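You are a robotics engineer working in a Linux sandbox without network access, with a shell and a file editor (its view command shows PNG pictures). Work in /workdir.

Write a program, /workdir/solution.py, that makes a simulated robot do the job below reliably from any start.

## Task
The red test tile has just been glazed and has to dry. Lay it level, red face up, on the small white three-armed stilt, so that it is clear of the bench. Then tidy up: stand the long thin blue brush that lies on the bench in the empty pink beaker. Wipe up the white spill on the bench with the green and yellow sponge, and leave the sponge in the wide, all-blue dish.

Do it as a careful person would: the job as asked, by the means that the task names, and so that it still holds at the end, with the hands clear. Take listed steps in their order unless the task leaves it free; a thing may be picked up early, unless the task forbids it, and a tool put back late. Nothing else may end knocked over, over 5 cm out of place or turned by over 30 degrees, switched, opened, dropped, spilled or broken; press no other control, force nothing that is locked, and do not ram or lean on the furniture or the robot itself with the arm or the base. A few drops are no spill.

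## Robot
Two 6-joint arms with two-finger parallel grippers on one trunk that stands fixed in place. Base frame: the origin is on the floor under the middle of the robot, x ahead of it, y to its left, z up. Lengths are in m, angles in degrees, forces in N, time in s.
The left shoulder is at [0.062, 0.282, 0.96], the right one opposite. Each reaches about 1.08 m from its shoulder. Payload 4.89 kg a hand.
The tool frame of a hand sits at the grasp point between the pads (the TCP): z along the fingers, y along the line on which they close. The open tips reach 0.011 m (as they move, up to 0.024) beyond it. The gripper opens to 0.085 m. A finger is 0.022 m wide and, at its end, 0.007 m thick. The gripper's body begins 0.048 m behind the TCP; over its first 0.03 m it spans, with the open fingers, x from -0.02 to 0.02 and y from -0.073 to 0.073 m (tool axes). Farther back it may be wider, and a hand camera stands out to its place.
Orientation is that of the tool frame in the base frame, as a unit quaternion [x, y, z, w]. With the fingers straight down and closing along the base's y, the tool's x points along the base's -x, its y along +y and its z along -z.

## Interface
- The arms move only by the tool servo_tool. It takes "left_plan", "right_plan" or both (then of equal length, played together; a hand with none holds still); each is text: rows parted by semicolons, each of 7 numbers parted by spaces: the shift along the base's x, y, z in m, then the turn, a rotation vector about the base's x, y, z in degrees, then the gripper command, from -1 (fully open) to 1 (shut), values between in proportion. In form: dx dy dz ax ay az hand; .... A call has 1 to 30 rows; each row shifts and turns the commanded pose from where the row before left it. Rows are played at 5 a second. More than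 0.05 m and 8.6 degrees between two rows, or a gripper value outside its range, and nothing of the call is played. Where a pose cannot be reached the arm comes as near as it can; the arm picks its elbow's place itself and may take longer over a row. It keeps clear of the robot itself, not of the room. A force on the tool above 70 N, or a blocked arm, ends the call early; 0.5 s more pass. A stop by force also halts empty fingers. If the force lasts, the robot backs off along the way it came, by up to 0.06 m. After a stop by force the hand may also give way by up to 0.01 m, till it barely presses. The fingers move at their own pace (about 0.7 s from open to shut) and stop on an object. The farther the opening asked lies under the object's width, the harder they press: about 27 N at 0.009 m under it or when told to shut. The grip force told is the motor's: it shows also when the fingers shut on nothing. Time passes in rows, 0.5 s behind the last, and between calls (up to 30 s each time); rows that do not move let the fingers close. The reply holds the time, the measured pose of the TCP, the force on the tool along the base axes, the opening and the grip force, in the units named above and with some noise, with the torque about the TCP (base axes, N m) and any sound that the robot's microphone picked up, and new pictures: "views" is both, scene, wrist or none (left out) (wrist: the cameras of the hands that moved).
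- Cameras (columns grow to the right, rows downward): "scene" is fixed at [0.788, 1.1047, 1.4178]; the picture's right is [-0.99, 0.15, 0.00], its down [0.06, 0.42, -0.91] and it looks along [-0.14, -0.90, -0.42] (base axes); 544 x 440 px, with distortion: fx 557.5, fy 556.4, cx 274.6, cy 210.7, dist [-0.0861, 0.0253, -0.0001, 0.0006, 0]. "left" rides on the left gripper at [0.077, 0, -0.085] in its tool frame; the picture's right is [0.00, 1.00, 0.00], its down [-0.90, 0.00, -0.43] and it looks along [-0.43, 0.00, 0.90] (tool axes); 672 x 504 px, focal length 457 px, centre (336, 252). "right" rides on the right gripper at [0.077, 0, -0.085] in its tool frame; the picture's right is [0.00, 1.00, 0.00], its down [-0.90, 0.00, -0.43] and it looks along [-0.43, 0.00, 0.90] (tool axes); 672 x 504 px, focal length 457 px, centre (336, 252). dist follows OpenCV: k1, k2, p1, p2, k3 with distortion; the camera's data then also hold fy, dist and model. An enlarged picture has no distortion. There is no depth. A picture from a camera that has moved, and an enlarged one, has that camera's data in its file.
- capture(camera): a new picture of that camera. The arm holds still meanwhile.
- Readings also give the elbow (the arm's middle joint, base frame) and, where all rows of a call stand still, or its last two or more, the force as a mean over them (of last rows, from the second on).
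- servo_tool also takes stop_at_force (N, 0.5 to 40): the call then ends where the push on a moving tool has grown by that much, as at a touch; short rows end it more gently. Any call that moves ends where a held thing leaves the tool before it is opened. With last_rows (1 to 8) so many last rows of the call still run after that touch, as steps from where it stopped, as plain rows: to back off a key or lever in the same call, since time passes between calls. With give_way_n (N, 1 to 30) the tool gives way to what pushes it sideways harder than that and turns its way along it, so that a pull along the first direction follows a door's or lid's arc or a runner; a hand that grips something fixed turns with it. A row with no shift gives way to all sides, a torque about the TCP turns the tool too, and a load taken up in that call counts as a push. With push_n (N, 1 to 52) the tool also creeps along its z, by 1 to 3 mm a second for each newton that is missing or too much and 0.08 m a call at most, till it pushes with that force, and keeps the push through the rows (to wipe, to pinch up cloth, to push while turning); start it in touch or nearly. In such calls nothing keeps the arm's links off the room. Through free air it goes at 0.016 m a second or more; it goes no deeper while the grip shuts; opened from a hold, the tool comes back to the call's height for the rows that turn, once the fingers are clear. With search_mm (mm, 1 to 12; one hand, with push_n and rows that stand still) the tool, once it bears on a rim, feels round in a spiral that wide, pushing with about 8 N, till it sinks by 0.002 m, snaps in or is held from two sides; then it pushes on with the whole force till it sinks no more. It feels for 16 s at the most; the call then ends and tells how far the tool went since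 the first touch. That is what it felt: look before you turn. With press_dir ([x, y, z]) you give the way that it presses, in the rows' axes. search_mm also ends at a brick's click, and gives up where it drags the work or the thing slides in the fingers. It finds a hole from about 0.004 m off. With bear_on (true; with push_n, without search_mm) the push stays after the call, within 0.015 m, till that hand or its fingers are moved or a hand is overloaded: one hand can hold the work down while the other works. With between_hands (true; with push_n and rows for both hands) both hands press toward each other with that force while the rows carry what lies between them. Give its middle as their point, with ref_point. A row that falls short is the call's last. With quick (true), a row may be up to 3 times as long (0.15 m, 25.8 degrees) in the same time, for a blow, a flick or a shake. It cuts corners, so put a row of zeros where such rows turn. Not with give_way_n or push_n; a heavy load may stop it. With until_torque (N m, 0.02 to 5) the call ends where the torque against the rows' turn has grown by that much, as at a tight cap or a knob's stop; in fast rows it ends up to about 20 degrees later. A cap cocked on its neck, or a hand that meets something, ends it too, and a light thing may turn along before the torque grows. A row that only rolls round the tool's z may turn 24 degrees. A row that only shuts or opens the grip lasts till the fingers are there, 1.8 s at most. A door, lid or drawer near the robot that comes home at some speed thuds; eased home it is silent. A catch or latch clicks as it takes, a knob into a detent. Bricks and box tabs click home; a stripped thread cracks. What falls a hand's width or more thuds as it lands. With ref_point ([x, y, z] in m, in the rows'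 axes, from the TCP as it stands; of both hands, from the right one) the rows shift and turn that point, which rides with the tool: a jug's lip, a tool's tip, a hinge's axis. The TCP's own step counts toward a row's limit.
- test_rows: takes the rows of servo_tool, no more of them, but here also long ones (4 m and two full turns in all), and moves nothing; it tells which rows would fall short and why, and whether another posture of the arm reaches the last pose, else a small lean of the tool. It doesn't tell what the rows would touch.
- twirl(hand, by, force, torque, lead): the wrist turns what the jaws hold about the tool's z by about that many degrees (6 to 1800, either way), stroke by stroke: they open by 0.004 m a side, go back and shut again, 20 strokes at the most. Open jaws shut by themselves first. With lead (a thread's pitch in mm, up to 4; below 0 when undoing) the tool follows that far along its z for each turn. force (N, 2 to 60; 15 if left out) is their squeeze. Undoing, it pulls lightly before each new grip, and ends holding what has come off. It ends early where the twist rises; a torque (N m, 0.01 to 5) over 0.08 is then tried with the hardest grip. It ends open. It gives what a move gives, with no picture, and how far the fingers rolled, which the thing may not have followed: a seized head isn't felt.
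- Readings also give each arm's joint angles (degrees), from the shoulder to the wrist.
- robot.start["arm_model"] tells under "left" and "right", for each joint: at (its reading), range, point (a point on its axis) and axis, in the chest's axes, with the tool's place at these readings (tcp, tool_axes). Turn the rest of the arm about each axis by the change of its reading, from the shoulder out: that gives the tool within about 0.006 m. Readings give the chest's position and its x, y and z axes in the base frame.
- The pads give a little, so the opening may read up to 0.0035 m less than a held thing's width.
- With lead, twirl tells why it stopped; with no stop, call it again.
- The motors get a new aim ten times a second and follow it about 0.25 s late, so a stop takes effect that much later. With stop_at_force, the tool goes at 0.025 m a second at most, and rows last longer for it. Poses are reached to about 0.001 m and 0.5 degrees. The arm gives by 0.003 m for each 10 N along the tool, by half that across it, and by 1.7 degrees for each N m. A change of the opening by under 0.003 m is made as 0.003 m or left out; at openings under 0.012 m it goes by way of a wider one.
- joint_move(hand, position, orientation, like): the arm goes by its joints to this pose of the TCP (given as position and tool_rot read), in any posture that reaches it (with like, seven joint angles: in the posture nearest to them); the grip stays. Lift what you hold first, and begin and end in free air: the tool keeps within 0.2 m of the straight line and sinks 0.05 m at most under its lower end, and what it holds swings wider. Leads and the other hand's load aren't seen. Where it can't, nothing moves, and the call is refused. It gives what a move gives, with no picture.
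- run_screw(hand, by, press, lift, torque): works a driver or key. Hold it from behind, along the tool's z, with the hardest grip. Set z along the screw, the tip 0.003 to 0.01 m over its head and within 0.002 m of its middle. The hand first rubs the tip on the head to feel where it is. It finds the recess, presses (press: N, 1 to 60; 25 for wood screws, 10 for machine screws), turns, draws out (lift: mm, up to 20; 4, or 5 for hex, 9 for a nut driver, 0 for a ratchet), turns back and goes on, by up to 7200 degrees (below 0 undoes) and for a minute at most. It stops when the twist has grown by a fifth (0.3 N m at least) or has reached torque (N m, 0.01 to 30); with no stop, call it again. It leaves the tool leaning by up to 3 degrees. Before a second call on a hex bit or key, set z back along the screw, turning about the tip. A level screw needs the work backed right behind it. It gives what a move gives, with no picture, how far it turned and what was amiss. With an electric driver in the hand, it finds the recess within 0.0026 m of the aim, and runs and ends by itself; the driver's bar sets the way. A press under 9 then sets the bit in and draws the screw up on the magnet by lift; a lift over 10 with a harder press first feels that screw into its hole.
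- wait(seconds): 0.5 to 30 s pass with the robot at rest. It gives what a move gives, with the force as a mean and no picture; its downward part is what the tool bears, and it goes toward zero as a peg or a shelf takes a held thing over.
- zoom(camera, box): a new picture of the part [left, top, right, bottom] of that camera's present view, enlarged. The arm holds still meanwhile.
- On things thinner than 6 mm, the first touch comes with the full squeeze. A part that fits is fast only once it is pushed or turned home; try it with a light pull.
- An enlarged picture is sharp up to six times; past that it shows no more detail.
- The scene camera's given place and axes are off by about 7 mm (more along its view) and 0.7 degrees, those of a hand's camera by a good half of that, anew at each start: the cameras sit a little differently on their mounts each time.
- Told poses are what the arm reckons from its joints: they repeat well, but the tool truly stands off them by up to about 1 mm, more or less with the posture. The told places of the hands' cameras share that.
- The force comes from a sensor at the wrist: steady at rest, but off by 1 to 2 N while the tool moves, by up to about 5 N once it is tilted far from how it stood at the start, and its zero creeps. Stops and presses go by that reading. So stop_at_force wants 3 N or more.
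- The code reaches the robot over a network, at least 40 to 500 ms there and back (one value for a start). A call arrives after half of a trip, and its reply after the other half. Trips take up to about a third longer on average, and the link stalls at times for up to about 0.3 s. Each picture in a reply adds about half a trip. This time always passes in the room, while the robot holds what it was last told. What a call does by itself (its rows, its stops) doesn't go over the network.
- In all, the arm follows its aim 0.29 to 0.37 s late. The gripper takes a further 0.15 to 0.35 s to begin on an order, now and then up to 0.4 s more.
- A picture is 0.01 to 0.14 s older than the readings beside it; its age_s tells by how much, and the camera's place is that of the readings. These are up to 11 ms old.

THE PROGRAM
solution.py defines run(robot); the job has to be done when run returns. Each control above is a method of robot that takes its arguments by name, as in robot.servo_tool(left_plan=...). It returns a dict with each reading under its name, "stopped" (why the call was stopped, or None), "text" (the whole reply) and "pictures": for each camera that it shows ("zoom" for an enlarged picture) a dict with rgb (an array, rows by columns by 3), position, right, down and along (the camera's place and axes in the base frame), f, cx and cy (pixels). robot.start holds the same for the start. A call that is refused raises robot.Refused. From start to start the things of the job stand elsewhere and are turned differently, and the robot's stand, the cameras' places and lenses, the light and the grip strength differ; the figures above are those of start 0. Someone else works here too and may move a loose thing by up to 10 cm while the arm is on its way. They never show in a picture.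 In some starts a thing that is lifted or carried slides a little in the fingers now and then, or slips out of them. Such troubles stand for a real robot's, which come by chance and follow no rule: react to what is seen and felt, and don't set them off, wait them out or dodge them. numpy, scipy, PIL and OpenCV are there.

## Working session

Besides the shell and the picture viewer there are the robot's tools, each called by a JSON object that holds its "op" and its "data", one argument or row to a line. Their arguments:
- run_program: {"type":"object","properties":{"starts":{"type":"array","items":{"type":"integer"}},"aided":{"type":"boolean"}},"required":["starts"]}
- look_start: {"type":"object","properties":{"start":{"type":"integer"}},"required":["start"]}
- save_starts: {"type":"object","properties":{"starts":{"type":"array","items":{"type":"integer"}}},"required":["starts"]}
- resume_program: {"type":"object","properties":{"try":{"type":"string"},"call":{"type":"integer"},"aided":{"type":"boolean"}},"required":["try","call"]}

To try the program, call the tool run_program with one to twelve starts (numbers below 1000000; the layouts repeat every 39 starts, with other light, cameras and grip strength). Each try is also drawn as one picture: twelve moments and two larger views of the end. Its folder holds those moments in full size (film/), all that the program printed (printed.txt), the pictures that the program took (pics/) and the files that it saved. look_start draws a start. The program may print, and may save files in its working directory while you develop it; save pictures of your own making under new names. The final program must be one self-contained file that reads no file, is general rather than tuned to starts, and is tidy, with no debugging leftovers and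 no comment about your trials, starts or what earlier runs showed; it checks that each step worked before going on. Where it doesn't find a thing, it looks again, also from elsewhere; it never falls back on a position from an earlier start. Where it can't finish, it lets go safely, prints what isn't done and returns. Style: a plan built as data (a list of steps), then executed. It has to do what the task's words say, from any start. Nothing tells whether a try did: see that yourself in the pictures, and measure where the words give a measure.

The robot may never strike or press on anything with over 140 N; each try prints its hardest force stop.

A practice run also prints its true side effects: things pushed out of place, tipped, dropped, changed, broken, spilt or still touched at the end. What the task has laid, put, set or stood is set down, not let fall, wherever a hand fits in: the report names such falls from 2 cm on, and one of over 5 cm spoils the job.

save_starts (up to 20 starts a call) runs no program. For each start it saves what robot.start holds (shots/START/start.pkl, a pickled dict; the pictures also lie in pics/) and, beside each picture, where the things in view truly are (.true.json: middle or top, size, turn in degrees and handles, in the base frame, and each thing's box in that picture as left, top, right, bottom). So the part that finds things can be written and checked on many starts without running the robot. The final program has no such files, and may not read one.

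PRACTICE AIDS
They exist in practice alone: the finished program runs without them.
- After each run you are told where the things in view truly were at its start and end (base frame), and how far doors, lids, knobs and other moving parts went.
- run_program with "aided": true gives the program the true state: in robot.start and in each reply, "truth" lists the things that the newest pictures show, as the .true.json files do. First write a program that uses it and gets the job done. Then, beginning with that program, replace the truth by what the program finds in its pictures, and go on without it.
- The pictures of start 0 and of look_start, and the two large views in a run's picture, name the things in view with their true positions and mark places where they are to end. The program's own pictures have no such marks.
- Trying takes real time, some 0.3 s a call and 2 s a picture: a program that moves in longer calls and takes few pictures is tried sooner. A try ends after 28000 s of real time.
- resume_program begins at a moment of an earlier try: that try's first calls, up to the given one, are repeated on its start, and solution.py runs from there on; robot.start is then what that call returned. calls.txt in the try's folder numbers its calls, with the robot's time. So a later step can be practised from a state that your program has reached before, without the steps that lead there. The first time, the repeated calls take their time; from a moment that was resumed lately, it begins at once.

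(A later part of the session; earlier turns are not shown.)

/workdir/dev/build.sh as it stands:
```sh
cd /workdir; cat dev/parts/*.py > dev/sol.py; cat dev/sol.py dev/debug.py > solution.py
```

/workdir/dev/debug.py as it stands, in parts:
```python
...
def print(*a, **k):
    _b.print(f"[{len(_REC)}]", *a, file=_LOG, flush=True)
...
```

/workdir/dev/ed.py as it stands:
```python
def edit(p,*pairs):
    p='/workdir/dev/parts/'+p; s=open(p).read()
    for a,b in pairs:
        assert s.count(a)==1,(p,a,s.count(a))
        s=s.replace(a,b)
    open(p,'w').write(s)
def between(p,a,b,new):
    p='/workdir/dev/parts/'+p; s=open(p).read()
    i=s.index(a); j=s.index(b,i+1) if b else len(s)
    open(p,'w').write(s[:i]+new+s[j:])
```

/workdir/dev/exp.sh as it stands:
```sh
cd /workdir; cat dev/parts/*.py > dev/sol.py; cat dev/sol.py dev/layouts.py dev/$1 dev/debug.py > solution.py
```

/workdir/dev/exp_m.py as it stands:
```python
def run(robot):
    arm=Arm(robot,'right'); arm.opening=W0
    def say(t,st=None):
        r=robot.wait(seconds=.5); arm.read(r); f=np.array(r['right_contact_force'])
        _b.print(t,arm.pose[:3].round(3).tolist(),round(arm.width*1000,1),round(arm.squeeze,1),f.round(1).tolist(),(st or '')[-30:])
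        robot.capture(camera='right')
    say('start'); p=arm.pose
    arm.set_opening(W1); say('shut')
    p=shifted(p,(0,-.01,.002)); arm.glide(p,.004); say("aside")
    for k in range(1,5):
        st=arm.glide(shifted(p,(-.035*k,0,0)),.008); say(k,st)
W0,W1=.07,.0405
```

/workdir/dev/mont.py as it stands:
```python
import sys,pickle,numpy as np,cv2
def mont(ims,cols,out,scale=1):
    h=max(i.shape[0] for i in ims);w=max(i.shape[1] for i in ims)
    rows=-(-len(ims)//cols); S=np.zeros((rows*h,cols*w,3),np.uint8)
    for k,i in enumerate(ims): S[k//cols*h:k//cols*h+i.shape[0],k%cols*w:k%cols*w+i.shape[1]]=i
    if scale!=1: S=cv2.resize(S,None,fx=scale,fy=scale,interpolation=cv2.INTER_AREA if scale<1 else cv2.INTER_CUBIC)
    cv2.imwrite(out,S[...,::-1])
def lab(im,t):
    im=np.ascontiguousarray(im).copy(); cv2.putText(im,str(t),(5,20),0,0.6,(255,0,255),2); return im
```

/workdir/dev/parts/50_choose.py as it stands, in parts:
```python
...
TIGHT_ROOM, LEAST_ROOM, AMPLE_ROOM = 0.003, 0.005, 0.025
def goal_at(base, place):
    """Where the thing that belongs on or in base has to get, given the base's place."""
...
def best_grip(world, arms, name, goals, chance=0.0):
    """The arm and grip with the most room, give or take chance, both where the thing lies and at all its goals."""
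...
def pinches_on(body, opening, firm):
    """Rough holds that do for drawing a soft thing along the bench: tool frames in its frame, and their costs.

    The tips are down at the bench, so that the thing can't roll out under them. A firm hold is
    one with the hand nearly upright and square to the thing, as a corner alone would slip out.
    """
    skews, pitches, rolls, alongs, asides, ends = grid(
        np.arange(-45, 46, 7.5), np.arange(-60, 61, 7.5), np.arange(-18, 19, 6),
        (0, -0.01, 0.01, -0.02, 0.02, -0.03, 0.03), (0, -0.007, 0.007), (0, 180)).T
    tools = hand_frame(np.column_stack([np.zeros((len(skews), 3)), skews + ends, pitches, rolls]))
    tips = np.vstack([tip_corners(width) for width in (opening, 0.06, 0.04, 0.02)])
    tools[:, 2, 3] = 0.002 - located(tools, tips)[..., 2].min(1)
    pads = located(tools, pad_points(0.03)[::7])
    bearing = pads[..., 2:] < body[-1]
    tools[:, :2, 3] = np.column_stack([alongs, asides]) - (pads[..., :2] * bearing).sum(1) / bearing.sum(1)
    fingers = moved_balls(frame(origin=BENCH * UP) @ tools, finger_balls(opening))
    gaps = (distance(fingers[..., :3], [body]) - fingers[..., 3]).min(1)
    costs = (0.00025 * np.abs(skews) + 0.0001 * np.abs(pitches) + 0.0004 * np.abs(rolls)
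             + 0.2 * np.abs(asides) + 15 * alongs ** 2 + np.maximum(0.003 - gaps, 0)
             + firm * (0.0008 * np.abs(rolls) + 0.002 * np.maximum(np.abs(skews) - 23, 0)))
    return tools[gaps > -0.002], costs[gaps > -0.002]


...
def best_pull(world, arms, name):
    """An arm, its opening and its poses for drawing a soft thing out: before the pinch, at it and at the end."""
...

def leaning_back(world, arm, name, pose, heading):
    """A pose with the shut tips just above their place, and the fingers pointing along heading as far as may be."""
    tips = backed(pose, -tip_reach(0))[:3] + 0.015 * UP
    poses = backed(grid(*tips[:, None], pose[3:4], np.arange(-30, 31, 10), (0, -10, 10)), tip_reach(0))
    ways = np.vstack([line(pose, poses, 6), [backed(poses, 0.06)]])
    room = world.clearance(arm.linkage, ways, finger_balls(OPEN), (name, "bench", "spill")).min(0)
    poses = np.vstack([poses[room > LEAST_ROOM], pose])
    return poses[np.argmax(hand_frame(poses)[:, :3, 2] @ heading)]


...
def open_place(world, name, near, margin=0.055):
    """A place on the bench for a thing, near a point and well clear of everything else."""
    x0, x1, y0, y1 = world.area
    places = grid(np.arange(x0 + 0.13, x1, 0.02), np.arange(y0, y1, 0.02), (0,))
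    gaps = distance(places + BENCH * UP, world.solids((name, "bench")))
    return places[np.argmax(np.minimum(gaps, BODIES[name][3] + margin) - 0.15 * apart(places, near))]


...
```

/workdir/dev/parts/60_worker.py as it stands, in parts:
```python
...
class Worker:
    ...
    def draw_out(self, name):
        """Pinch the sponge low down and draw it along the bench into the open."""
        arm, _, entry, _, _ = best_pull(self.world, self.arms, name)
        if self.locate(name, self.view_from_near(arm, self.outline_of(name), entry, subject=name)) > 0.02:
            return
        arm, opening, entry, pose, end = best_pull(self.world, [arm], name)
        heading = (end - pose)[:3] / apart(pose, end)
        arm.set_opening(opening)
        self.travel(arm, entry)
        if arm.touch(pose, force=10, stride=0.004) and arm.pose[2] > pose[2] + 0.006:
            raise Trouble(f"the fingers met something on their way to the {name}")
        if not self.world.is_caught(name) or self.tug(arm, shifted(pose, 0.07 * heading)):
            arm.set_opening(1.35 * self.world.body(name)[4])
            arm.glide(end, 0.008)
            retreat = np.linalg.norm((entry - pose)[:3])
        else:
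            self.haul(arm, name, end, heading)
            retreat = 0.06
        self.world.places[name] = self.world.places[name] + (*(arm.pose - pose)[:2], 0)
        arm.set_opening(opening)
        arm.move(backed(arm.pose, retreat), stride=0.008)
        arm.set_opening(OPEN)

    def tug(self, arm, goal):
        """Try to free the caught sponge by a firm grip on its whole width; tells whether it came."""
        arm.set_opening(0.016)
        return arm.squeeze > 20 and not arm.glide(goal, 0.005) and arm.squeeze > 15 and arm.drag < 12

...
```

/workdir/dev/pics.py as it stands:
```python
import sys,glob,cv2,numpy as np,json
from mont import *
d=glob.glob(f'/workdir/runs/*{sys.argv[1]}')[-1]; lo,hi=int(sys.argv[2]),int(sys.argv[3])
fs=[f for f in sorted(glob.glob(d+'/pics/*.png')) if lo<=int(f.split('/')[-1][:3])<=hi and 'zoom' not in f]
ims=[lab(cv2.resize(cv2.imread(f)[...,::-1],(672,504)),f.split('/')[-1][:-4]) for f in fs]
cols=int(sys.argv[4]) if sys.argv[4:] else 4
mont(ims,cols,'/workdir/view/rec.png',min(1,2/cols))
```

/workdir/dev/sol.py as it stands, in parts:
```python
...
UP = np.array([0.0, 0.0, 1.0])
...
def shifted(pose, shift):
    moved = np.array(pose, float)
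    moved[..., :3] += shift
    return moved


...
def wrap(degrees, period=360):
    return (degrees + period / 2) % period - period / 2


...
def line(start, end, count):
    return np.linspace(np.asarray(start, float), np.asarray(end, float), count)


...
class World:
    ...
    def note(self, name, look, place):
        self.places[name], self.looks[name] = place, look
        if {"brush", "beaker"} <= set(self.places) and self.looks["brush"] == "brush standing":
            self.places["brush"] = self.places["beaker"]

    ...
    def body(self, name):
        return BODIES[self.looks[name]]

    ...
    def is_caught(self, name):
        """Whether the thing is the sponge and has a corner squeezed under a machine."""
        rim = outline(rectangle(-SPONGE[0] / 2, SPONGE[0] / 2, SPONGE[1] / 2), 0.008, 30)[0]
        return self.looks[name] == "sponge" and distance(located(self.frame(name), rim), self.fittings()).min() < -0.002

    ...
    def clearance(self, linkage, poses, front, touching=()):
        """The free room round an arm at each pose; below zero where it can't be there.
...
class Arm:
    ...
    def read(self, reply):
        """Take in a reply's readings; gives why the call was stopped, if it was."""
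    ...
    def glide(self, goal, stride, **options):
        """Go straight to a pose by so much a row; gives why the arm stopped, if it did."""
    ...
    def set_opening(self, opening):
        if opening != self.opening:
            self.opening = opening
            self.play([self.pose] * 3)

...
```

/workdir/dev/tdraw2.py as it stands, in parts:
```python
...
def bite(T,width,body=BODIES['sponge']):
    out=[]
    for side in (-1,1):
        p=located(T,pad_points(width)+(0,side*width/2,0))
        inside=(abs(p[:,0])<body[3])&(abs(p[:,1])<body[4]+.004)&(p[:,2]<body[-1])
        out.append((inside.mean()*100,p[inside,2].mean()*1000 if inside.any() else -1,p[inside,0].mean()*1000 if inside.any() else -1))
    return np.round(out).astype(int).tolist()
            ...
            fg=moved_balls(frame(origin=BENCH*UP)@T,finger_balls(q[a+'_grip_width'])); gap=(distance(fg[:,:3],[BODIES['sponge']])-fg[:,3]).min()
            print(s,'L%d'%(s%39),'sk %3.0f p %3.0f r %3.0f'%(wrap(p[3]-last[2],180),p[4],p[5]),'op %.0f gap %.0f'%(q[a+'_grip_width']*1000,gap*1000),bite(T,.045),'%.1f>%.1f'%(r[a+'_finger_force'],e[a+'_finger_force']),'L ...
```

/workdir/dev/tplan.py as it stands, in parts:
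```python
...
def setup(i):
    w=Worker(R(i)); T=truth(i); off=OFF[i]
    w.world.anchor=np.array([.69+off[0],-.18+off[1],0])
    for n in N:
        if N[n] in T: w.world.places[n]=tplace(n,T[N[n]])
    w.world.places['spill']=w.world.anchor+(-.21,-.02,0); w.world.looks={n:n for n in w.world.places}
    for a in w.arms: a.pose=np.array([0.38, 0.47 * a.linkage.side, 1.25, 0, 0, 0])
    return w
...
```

View /workdir/view/rec.png

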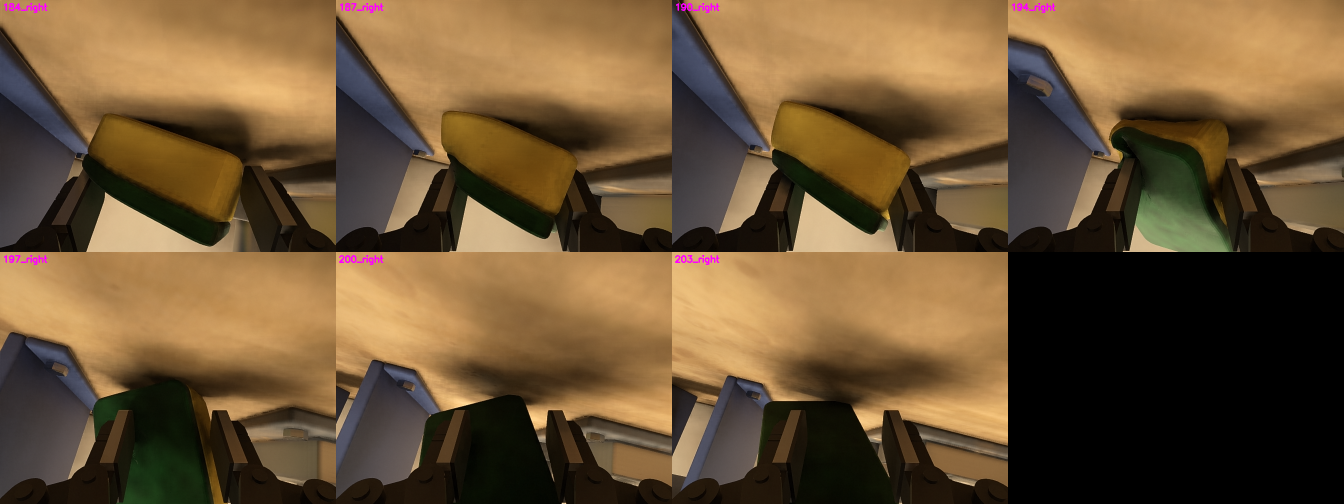

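{"op": "resume_program", "data": {
  "try": "038_start466",
  "call": 148
}}

```text
start 466: the program ran to its end; ended at 288 s after 20 calls; force stops 0; side effects: clay sponge tipped; clay sponge was laid on the spill, not wiped over it; picture: runs/042_start466/film.png
truly, at the start (base frame, m): glaze test tile middle [0.765, 0.159, 0.884], turned -113.0 degrees; kiln stilt middle [0.696, 0.067, 0.884], turned 89.0 degrees; underglaze brush middle [0.856, 0.001, 0.884], turned -78.0 degrees; bisque beaker middle [0.669, 0.331, 0.932], turned 33.0 degrees; sponge middle [1.031, 0.015, 0.896]; stoneware dish middle [0.754, -0.456, 0.895], turned -81.0 degrees
truly, at the end (base frame, m): glaze test tile middle [0.696, 0.061, 0.892], turned -120.0 degrees; underglaze brush middle [0.692, 0.344, 0.974], turned 18.0 degrees; bisque beaker middle [0.669, 0.331, 0.932], turned 33.0 degrees; sponge middle [0.956, -0.008, 0.927]; stoneware dish middle [0.754, -0.456, 0.895], turned -81.0 degrees; tile press ram middle [1.015, 0.15, 1.009], slid to -0.0 (shut 0.0, open 0.06); clay bench cloths drawer middle [0.756, 0.171, 0.76], slid to 0.0 (shut 0.0, open 0.317); clay extruder ram middle [1.01, -0.13, 1.156], slid to -0.0 (shut 0.0, open 0.075); powdered enamel plaque middle [0.664, 0.23, 0.882], turned -80.0 degrees; clay bench stamps drawer middle [0.756, -0.271, 0.76], slid to 0.0 (shut 0.0, open 0.317); clay bench tools drawer middle [0.756, 0.171, 0.65], slid to 0.0 (shut 0.0, open 0.317); tile press lever middle [0.993, 0.108, 1.233], turned to -0.0 degrees (shut 0.0, open 70.0); underglaze pan middle [0.694, -0.33, 0.89], turned -90.0 degrees; clay bench tests drawer middle [0.756, -0.271, 0.65], slid to 0.0 (shut 0.0, open 0.317);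 banding wheel middle [1.02, 0.42, 0.915], turned -90.0 degrees; banding wheel top middle [1.02, 0.42, 0.96], turned to -0.0 degrees (shut 0.0, open 360.0)
truly, parts that move: tile press ram slides from 0 (shut) to 60 (open) mm: -0 at the start, -0 to -0 on the way, -0 at the end; clay extruder ram slides from 0 (shut) to 75 (open) mm: -0 at the start, -0 to -0 on the way, -0 at the end; clay bench cloths drawer slides from 0 (shut) to 317 (open) mm: 0 at the start, 0 to 0 on the way, 0 at the end; tile press lever turns from 0 (shut) to 70 (open) degrees: -0 at the start, -0 to -0 on the way, -0 at the end; clay bench tools drawer slides from 0 (shut) to 317 (open) mm: 0 at the start, 0 to 0 on the way, 0 at the end; clay bench stamps drawer slides from 0 (shut) to 317 (open) mm: 0 at the start, 0 to 0 on the way, 0 at the end; banding wheel top turns from 0 (shut) to 360 (open) degrees: -0 at the start, -0 to -0 on the way, -0 at the end; clay bench tests drawer slides from 0 (shut) to 317 (open) mm: 0 at the start, 0 to 0 on the way, 0 at the end
start [1.01, 0.01, 0.911] 70.3 0.4 [1.8, -0.7, 1.9] 
shut [1.01, 0.01, 0.913] 43.2 5.7 [1.7, -0.5, 3.6] 
aside [1.01, 0.001, 0.912] 43.2 6.1 [1.8, 0.6, 3.5] 
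1 [0.975, -0.002, 0.913] 42.2 4.6 [3.9, 0.7, 3.3] 
2 [0.94, -0.001, 0.913] 41.6 2.9 [2.9, -1.1, 3.5] 
3 [0.907, 0.0, 0.911] 40.3 0.0 [3.2, -0.2, 0.0] d pose is now the measured one
4 [0.87, -0.0, 0.913] 40.3 0.1 [2.8, -0.2, 0.1]
```

```bash
cd /workdir; sed -i 's/p=shifted(p,(0,-.01,.002))/p=shifted(p,(0,0,.02))/' dev/exp_m.py; sh dev/exp.sh exp_m.py
```

```text
(no output)
```

{"op": "resume_program", "data": {
  "try": "038_start466",
  "call": 148
}}

```text
start 466: the program ran to its end; ended at 289 s after 20 calls; force stops 0; side effects: clay sponge is still touched; clay sponge was laid on the spill, not wiped over it; picture: runs/043_start466/film.png
truly, at the start (base frame, m): glaze test tile middle [0.765, 0.159, 0.884], turned -113.0 degrees; kiln stilt middle [0.696, 0.067, 0.884], turned 89.0 degrees; underglaze brush middle [0.856, 0.001, 0.884], turned -78.0 degrees; bisque beaker middle [0.669, 0.331, 0.932], turned 33.0 degrees; sponge middle [1.031, 0.015, 0.896]; stoneware dish middle [0.754, -0.456, 0.895], turned -81.0 degrees
truly, at the end (base frame, m): glaze test tile middle [0.696, 0.061, 0.892], turned -120.0 degrees; underglaze brush middle [0.692, 0.344, 0.974], turned 18.0 degrees; bisque beaker middle [0.669, 0.331, 0.932], turned 33.0 degrees; sponge middle [0.899, 0.01, 0.908]; stoneware dish middle [0.754, -0.456, 0.895], turned -81.0 degrees; tile press ram middle [1.015, 0.15, 1.009], slid to -0.0 (shut 0.0, open 0.06); clay bench cloths drawer middle [0.756, 0.171, 0.76], slid to 0.0 (shut 0.0, open 0.317); clay extruder ram middle [1.01, -0.13, 1.156], slid to -0.0 (shut 0.0, open 0.075); powdered enamel plaque middle [0.664, 0.23, 0.882], turned -80.0 degrees; tile press lever middle [0.993, 0.108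, 1.233], turned to -0.0 degrees (shut 0.0, open 70.0); clay bench tools drawer middle [0.756, 0.171, 0.65], slid to 0.0 (shut 0.0, open 0.317); clay bench stamps drawer middle [0.756, -0.271, 0.76], slid to 0.0 (shut 0.0, open 0.317); underglaze pan middle [0.694, -0.33, 0.89], turned -90.0 degrees; clay bench tests drawer middle [0.756, -0.271, 0.65], slid to 0.0 (shut 0.0, open 0.317); banding wheel top middle [1.02, 0.42, 0.96], turned to -0.0 degrees (shut 0.0, open 360.0); banding wheel middle [1.02, 0.42, 0.915], turned -90.0 degrees
truly, parts that move: tile press ram slides from 0 (shut) to 60 (open) mm: -0 at the start, -0 to -0 on the way, -0 at the end; clay extruder ram slides from 0 (shut) to 75 (open) mm: -0 at the start, -0 to -0 on the way, -0 at the end; clay bench cloths drawer slides from 0 (shut) to 317 (open) mm: 0 at the start, 0 to 0 on the way, 0 at the end; tile press lever turns from 0 (shut) to 70 (open) degrees: -0 at the start, -0 to -0 on the way, -0 at the end; clay bench tools drawer slides from 0 (shut) to 317 (open) mm: 0 at the start, 0 to 0 on the way, 0 at the end; clay bench stamps drawer slides from 0 (shut) to 317 (open) mm: 0 at the start, 0 to 0 on the way, 0 at the end; banding wheel top turns from 0 (shut) to 360 (open) degrees: -0 at the start, -0 to -0 on the way, -0 at the end; clay extruder lever turns from 0 (shut) to 70 (open) degrees: -0 at the start, -0 to -0 on the way, -0 at the end
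start [1.01, 0.01, 0.911] 70.3 0.4 [1.8, -0.7, 1.9] 
shut [1.01, 0.01, 0.913] 43.2 5.7 [1.6, -0.4, 3.5] 
aside [1.01, 0.01, 0.928] 41.9 3.5 [2.5, -0.3, 0.2] 
1 [0.976, 0.01, 0.93] 41.9 3.3 [2.9, -0.1, 0.4] 
2 [0.94, 0.01, 0.931] 41.6 3.4 [3.1, -0.5, -0.2] 
3 [0.905, 0.01, 0.93] 41.9 3.0 [2.9, 0.0, 0.6] 
4 [0.87, 0.01, 0.931] 41.6 3.4 [3.2, -0.2, 0.1]
```

```bash
cd /workdir/dev; python pics.py 043_start466 0 999 4
```

```text
(no output)
```

View /workdir/view/rec.png

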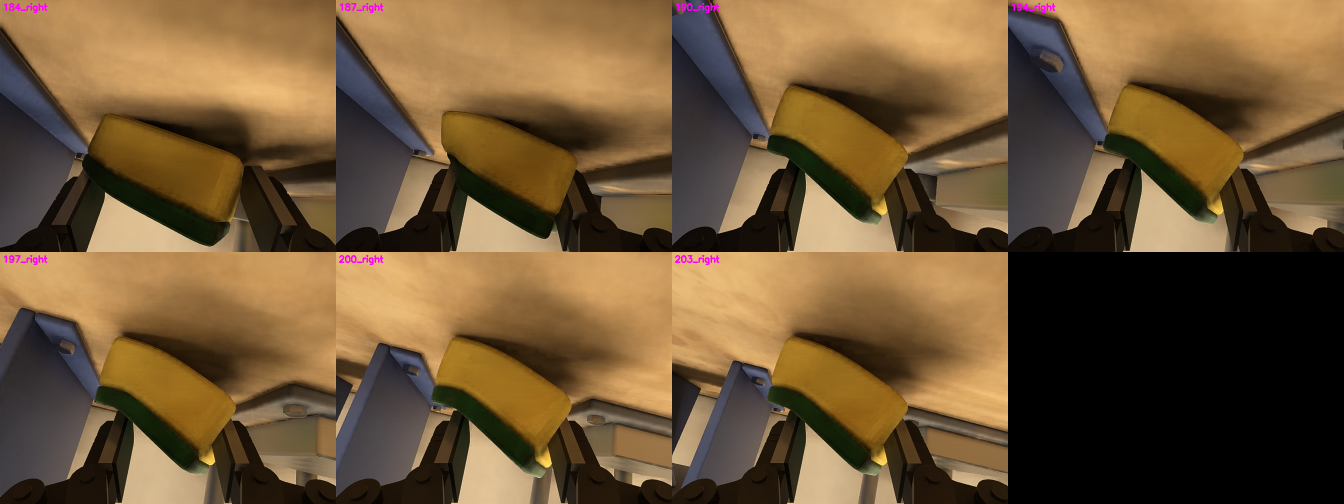

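```bash
cd /workdir/dev; python - <<'EOF'
s=open('tdraw2.py').read()
s=s.replace("bite(T,.045),","'Fz',[R[x][2][a+'_contact_force'][2] for x in (j-2,j-1,j,m,m+1,m+2) if a+'_contact_force' in R[x][2]],")
open('tdraw3.py','w').write(s)
EOF
python tdraw3.py | grep -v -E "op (1|2)"
```

```text
244 L10 sk   0 p  -0 r  18 op 85 gap 9 Fz [-0.8, 0.5, 2.8, 5.1, -0.8, -0.5] 7.0>7.0 
250 L16 sk  -0 p   8 r  12 op 85 gap 5 Fz [0.5, 0.7, 4.1, 5.9, 0.5, 0.1] 7.2>7.3 
253 L19 sk   8 p -53 r -18 op 70 gap -1 Fz [-2.7, -2.2, 0.2, 0.8, -2.0, -2.8] 5.5>5.5 
255 L21 sk -22 p  15 r  -0 op 85 gap 5 Fz [-1.3, -0.6, 3.8, 3.8, -1.2, -1.4] 7.4>6.9 
257 L23 sk -23 p  30 r   0 op 85 gap 2 Fz [0.1, -0.3, 4.1, 6.6, 0.1, -0.4] 7.9>7.8 
259 L25 sk  15 p  30 r  18 op 85 gap 6 Fz [2.5, 2.8, 5.1, 8.3, 2.8, 2.1] 5.7>5.3 
260 L26 sk   1 p  30 r  18 op 85 gap 8 Fz [-0.2, 0.0, 2.2, 3.5, 0.0, -0.5] 5.0>5.7 
261 L27 sk -30 p  37 r  18 op 85 gap 1 Fz [0.5, 0.8, 2.8, 0.6, 0.4, 0.1] 4.7>0.0 LEFT
271 L37 sk   0 p  37 r -18 op 70 gap 0 Fz [1.7, 1.5, 4.6, 6.6, 2.1, 1.3] 5.5>5.5 
272 L38 sk  -0 p  30 r  12 op 85 gap 9 Fz [-0.1, -0.2, 2.9, 5.3, -0.2, -0.7] 6.6>6.6 
253 L19 sk   0 p  37 r  18 op 70 gap -0 Fz [-1.9, -1.5, 0.8, 1.5, -1.1, -1.5] 5.7>5.1 
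272 L38 sk -30 p  15 r -18 op 85 gap 3 Fz [-0.7, -0.2, 3.7, 7.6, -0.2, -0.4] 6.5>5.9 
334 L22 sk   0 p  -0 r   0 op 85 gap 6 Fz [0.1, 0.5, 4.4, 4.6, 0.2, -0.1] 8.3>8.4 
408 L18 sk  -1 p  15 r   6 op 85 gap 8 Fz [0.1, 0.2, 4.1, 5.3, 0.3, -1.0] 8.2>8.1 
418 L28 sk -35 p   7 r  18 op 85 gap 4 Fz [0.3, 0.8, 4.9, 5.4, -0.2, 0.1] 7.2>7.0 
439 L10 sk  -0 p   0 r  18 op 85 gap 9 Fz [0.8, 1.1, 3.5, 6.2, 0.8, 0.0] 7.1>7.4 
443 L14 sk   0 p -22 r  -6 op 85 gap 8 Fz [0.2, 0.5, 3.8, 5.5, 0.0, 0.3] 7.1>7.0 
445 L16 sk  -1 p  15 r  12 op 85 gap 8 Fz [-0.5, -0.4, 3.2, 4.3, 0.6, 0.2] 7.3>6.7 
466 L37 sk -15 p  45 r -12 op 70 gap -1 Fz [0.2, 1.8, 3.7, 0.5, 0.3, 0.2] 5.4>0.0 LEFT
475 L7 sk -22 p -45 r -18 op 85 gap 6 Fz [-0.1, -0.2, 2.4, 2.6, 0.5, 0.0] 6.1>5.8 
495 L27 sk   0 p   0 r -12 op 85 gap 7 Fz [-0.6, 0.7, 2.9, 5.8, -0.5, -0.7] 7.0>7.4 
505 L37 sk -45 p -53 r -18 op 85 gap 5 Fz [4.7, 4.4, 6.5, 4.2, 4.3, 4.5] 5.0>0.1 LEFT
```

```bash
cd /workdir/dev; python - <<'EOF'
from ed import *
edit('50_choose.py',
('''def leaning_back(''','''def headroom(world, arm, name, end):
    """How far, up to 0.018, a hand that pinches a thing can rise and still go straight to end."""
    for rise in (0.018, 0.012, 0.006):
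        way = shifted(line(arm.pose, end, 16), rise * UP)
        if world.clearance(arm.linkage, way, arm.front, (name, "bench", "spill")).min() > LEAST_ROOM:
            return rise
    return 0.0


def leaning_back('''))
edit('60_worker.py',
('''            arm.set_opening(1.35 * self.world.body(name)[4])
            arm.glide(end, 0.008)
''','''            self.trail(arm, name, end)
'''),
('''    def tug(self''','''    def trail(self, arm, name, end):
        """Draw the loose sponge along with its leading edge eased off the bench, lest it trip over it."""
        arm.set_opening(1.35 * self.world.body(name)[4])
        rise = headroom(self.world, arm, name, end) * UP
        if not arm.glide(shifted(arm.pose, rise), 0.004):
            arm.glide(shifted(end, rise), 0.008)
        arm.glide(shifted(arm.pose, -rise), 0.004)

    def tug(self'''))
EOF
sh build.sh; cat > tpull9.py <<'EOF'
from tplan import *
for i in range(39):
    w=setup(i); W=w.world; n='sponge'
    W.places['tile']=W.places['stilt']; W.note('brush','brush standing',W.places['beaker'])
    if best_grip(W,w.arms,n,[goal_at(b,W.places[b]) for b in ('spill','dish')]): continue
    if best_grip(W,w.arms,n,[goal_at("bench", open_place(W,n,(0.6,W.places['dish'][1]/3)))]): print(i,'relay'); continue
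    arm,op,entry,pose,end=best_pull(W,w.arms,n); arm.pose=pose; arm.width=.043
    print(i,W.is_caught(n),arm.name[0],op,pose[3:].round(),'skew %.0f'%wrap(pose[3]-W.places[n][2],180),headroom(W,arm,n,end))
EOF
python tpull9.py
```

```text
0 True l 0.07 [-30.   7.   0.] skew 7 0.018
1 relay
6 False l 0.07 [-1. 23. -6.] skew -8 0.018
7 False l 0.07 [ 3. 38. -6.] skew 0 0.018
10 False l 0.085 [-82.   7.  18.] skew 0 0.018
14 relay
16 False l 0.085 [ 67. -15. -12.] skew 0 0.018
18 False l 0.085 [-69.  15.   6.] skew 0 0.018
19 False r 0.07 [-20.  45.  18.] skew 8 0.018
21 False r 0.085 [-11.  15.   0.] skew -30 0.018
23 False r 0.085 [-17.  15.   0.] skew -22 0.018
25 False l 0.085 [-65.  30.  18.] skew 15 0.018
26 False r 0.085 [166. -30. -18.] skew 0 0.018
27 True l 0.07 [ 33.  30. -18.] skew -15 0.018
28 True l 0.07 [ 16.  38. -12.] skew -15 0.018
35 True l 0.085 [-10.   0.   0.] skew 0 0.018
37 False r 0.085 [159. -45. -18.] skew -45 0.018
38 False r 0.085 [-42.  23.  18.] skew 38 0.018
```

```bash
cd /workdir/dev; python - <<'EOF'
from ed import *
edit('50_choose.py',
('''    costs = (0.00025 * np.abs(skews) + 0.0001 * np.abs(pitches) + 0.0004 * np.abs(rolls)
             + 0.2 * np.abs(asides) + 15 * alongs ** 2 + np.maximum(0.003 - gaps, 0)
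             + firm * (0.0008 * np.abs(rolls) + 0.002 * np.maximum(np.abs(skews) - 23, 0)))''',
'''    askew = 0.0004 * np.abs(rolls) + 0.0007 * np.maximum(np.abs(skews) - 23, 0)
    costs = ((3 if firm else 1) * askew + 0.00025 * np.abs(skews) + 0.0001 * np.abs(pitches)
             + 0.2 * np.abs(asides) + 15 * alongs ** 2 + np.maximum(0.003 - gaps, 0))'''))
EOF
sh build.sh; python tpull9.py
```

```text
0 True l 0.07 [-30.   7.   0.] skew 7 0.018
1 relay
6 False l 0.07 [-1. 23. -6.] skew -8 0.018
7 False l 0.07 [ 3. 38. -6.] skew 0 0.018
10 False l 0.085 [-82.   7.  18.] skew 0 0.018
14 relay
16 False l 0.085 [ 67. -15. -12.] skew 0 0.018
18 False l 0.085 [-69.  15.   6.] skew 0 0.018
19 False r 0.07 [-20.  45.  18.] skew 8 0.018
21 False r 0.085 [  4.  38. -18.] skew -15 0.018
23 False r 0.085 [-17.  15.   0.] skew -22 0.018
25 False l 0.085 [-65.  30.  18.] skew 15 0.018
26 False r 0.085 [166. -30. -18.] skew 0 0.018
27 True l 0.07 [ 33.  30. -18.] skew -15 0.018
28 True l 0.07 [ 16.  38. -12.] skew -15 0.018
35 True l 0.085 [-10.   0.   0.] skew 0 0.018
37 False r 0.07 [ 24.  45. -18.] skew 0 0.018
38 False r 0.085 [ 71.  23. -18.] skew -30 0.018
```

```bash
cd /workdir/dev; python - <<'EOF'
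from ed import *
edit('50_choose.py',
('np.maximum(np.abs(skews) - 23, 0)','np.maximum(np.abs(skews) - (23 if firm else 30), 0)'))
EOF
sh build.sh; python tpull9.py | grep -E "^(21|37|38|27|28) "; python -c "
print([(l,[s for s in range(471,640) if s%39==l and s not in (475,495,496,503,505,534,535,574,613)][:3]) for l in (37,7,10,16,19,21,25,26,38,35)])"
```

```text
21 False r 0.085 [-11.  15.   0.] skew -30 0.018
27 True l 0.07 [ 33.  30. -18.] skew -15 0.018
28 True l 0.07 [ 16.  38. -12.] skew -15 0.018
37 False r 0.07 [ 24.  45. -18.] skew 0 0.018
38 False r 0.085 [ 71.  23. -18.] skew -30 0.018
[(37, [544, 583, 622]), (7, [514, 553, 592]), (10, [478, 517, 556]), (16, [484, 523, 562]), (19, [487, 526, 565]), (21, [489, 528, 567]), (25, [493, 532, 571]), (26, [494, 533, 572]), (38, [506, 545, 584]), (35, [542, 581, 620])]
```

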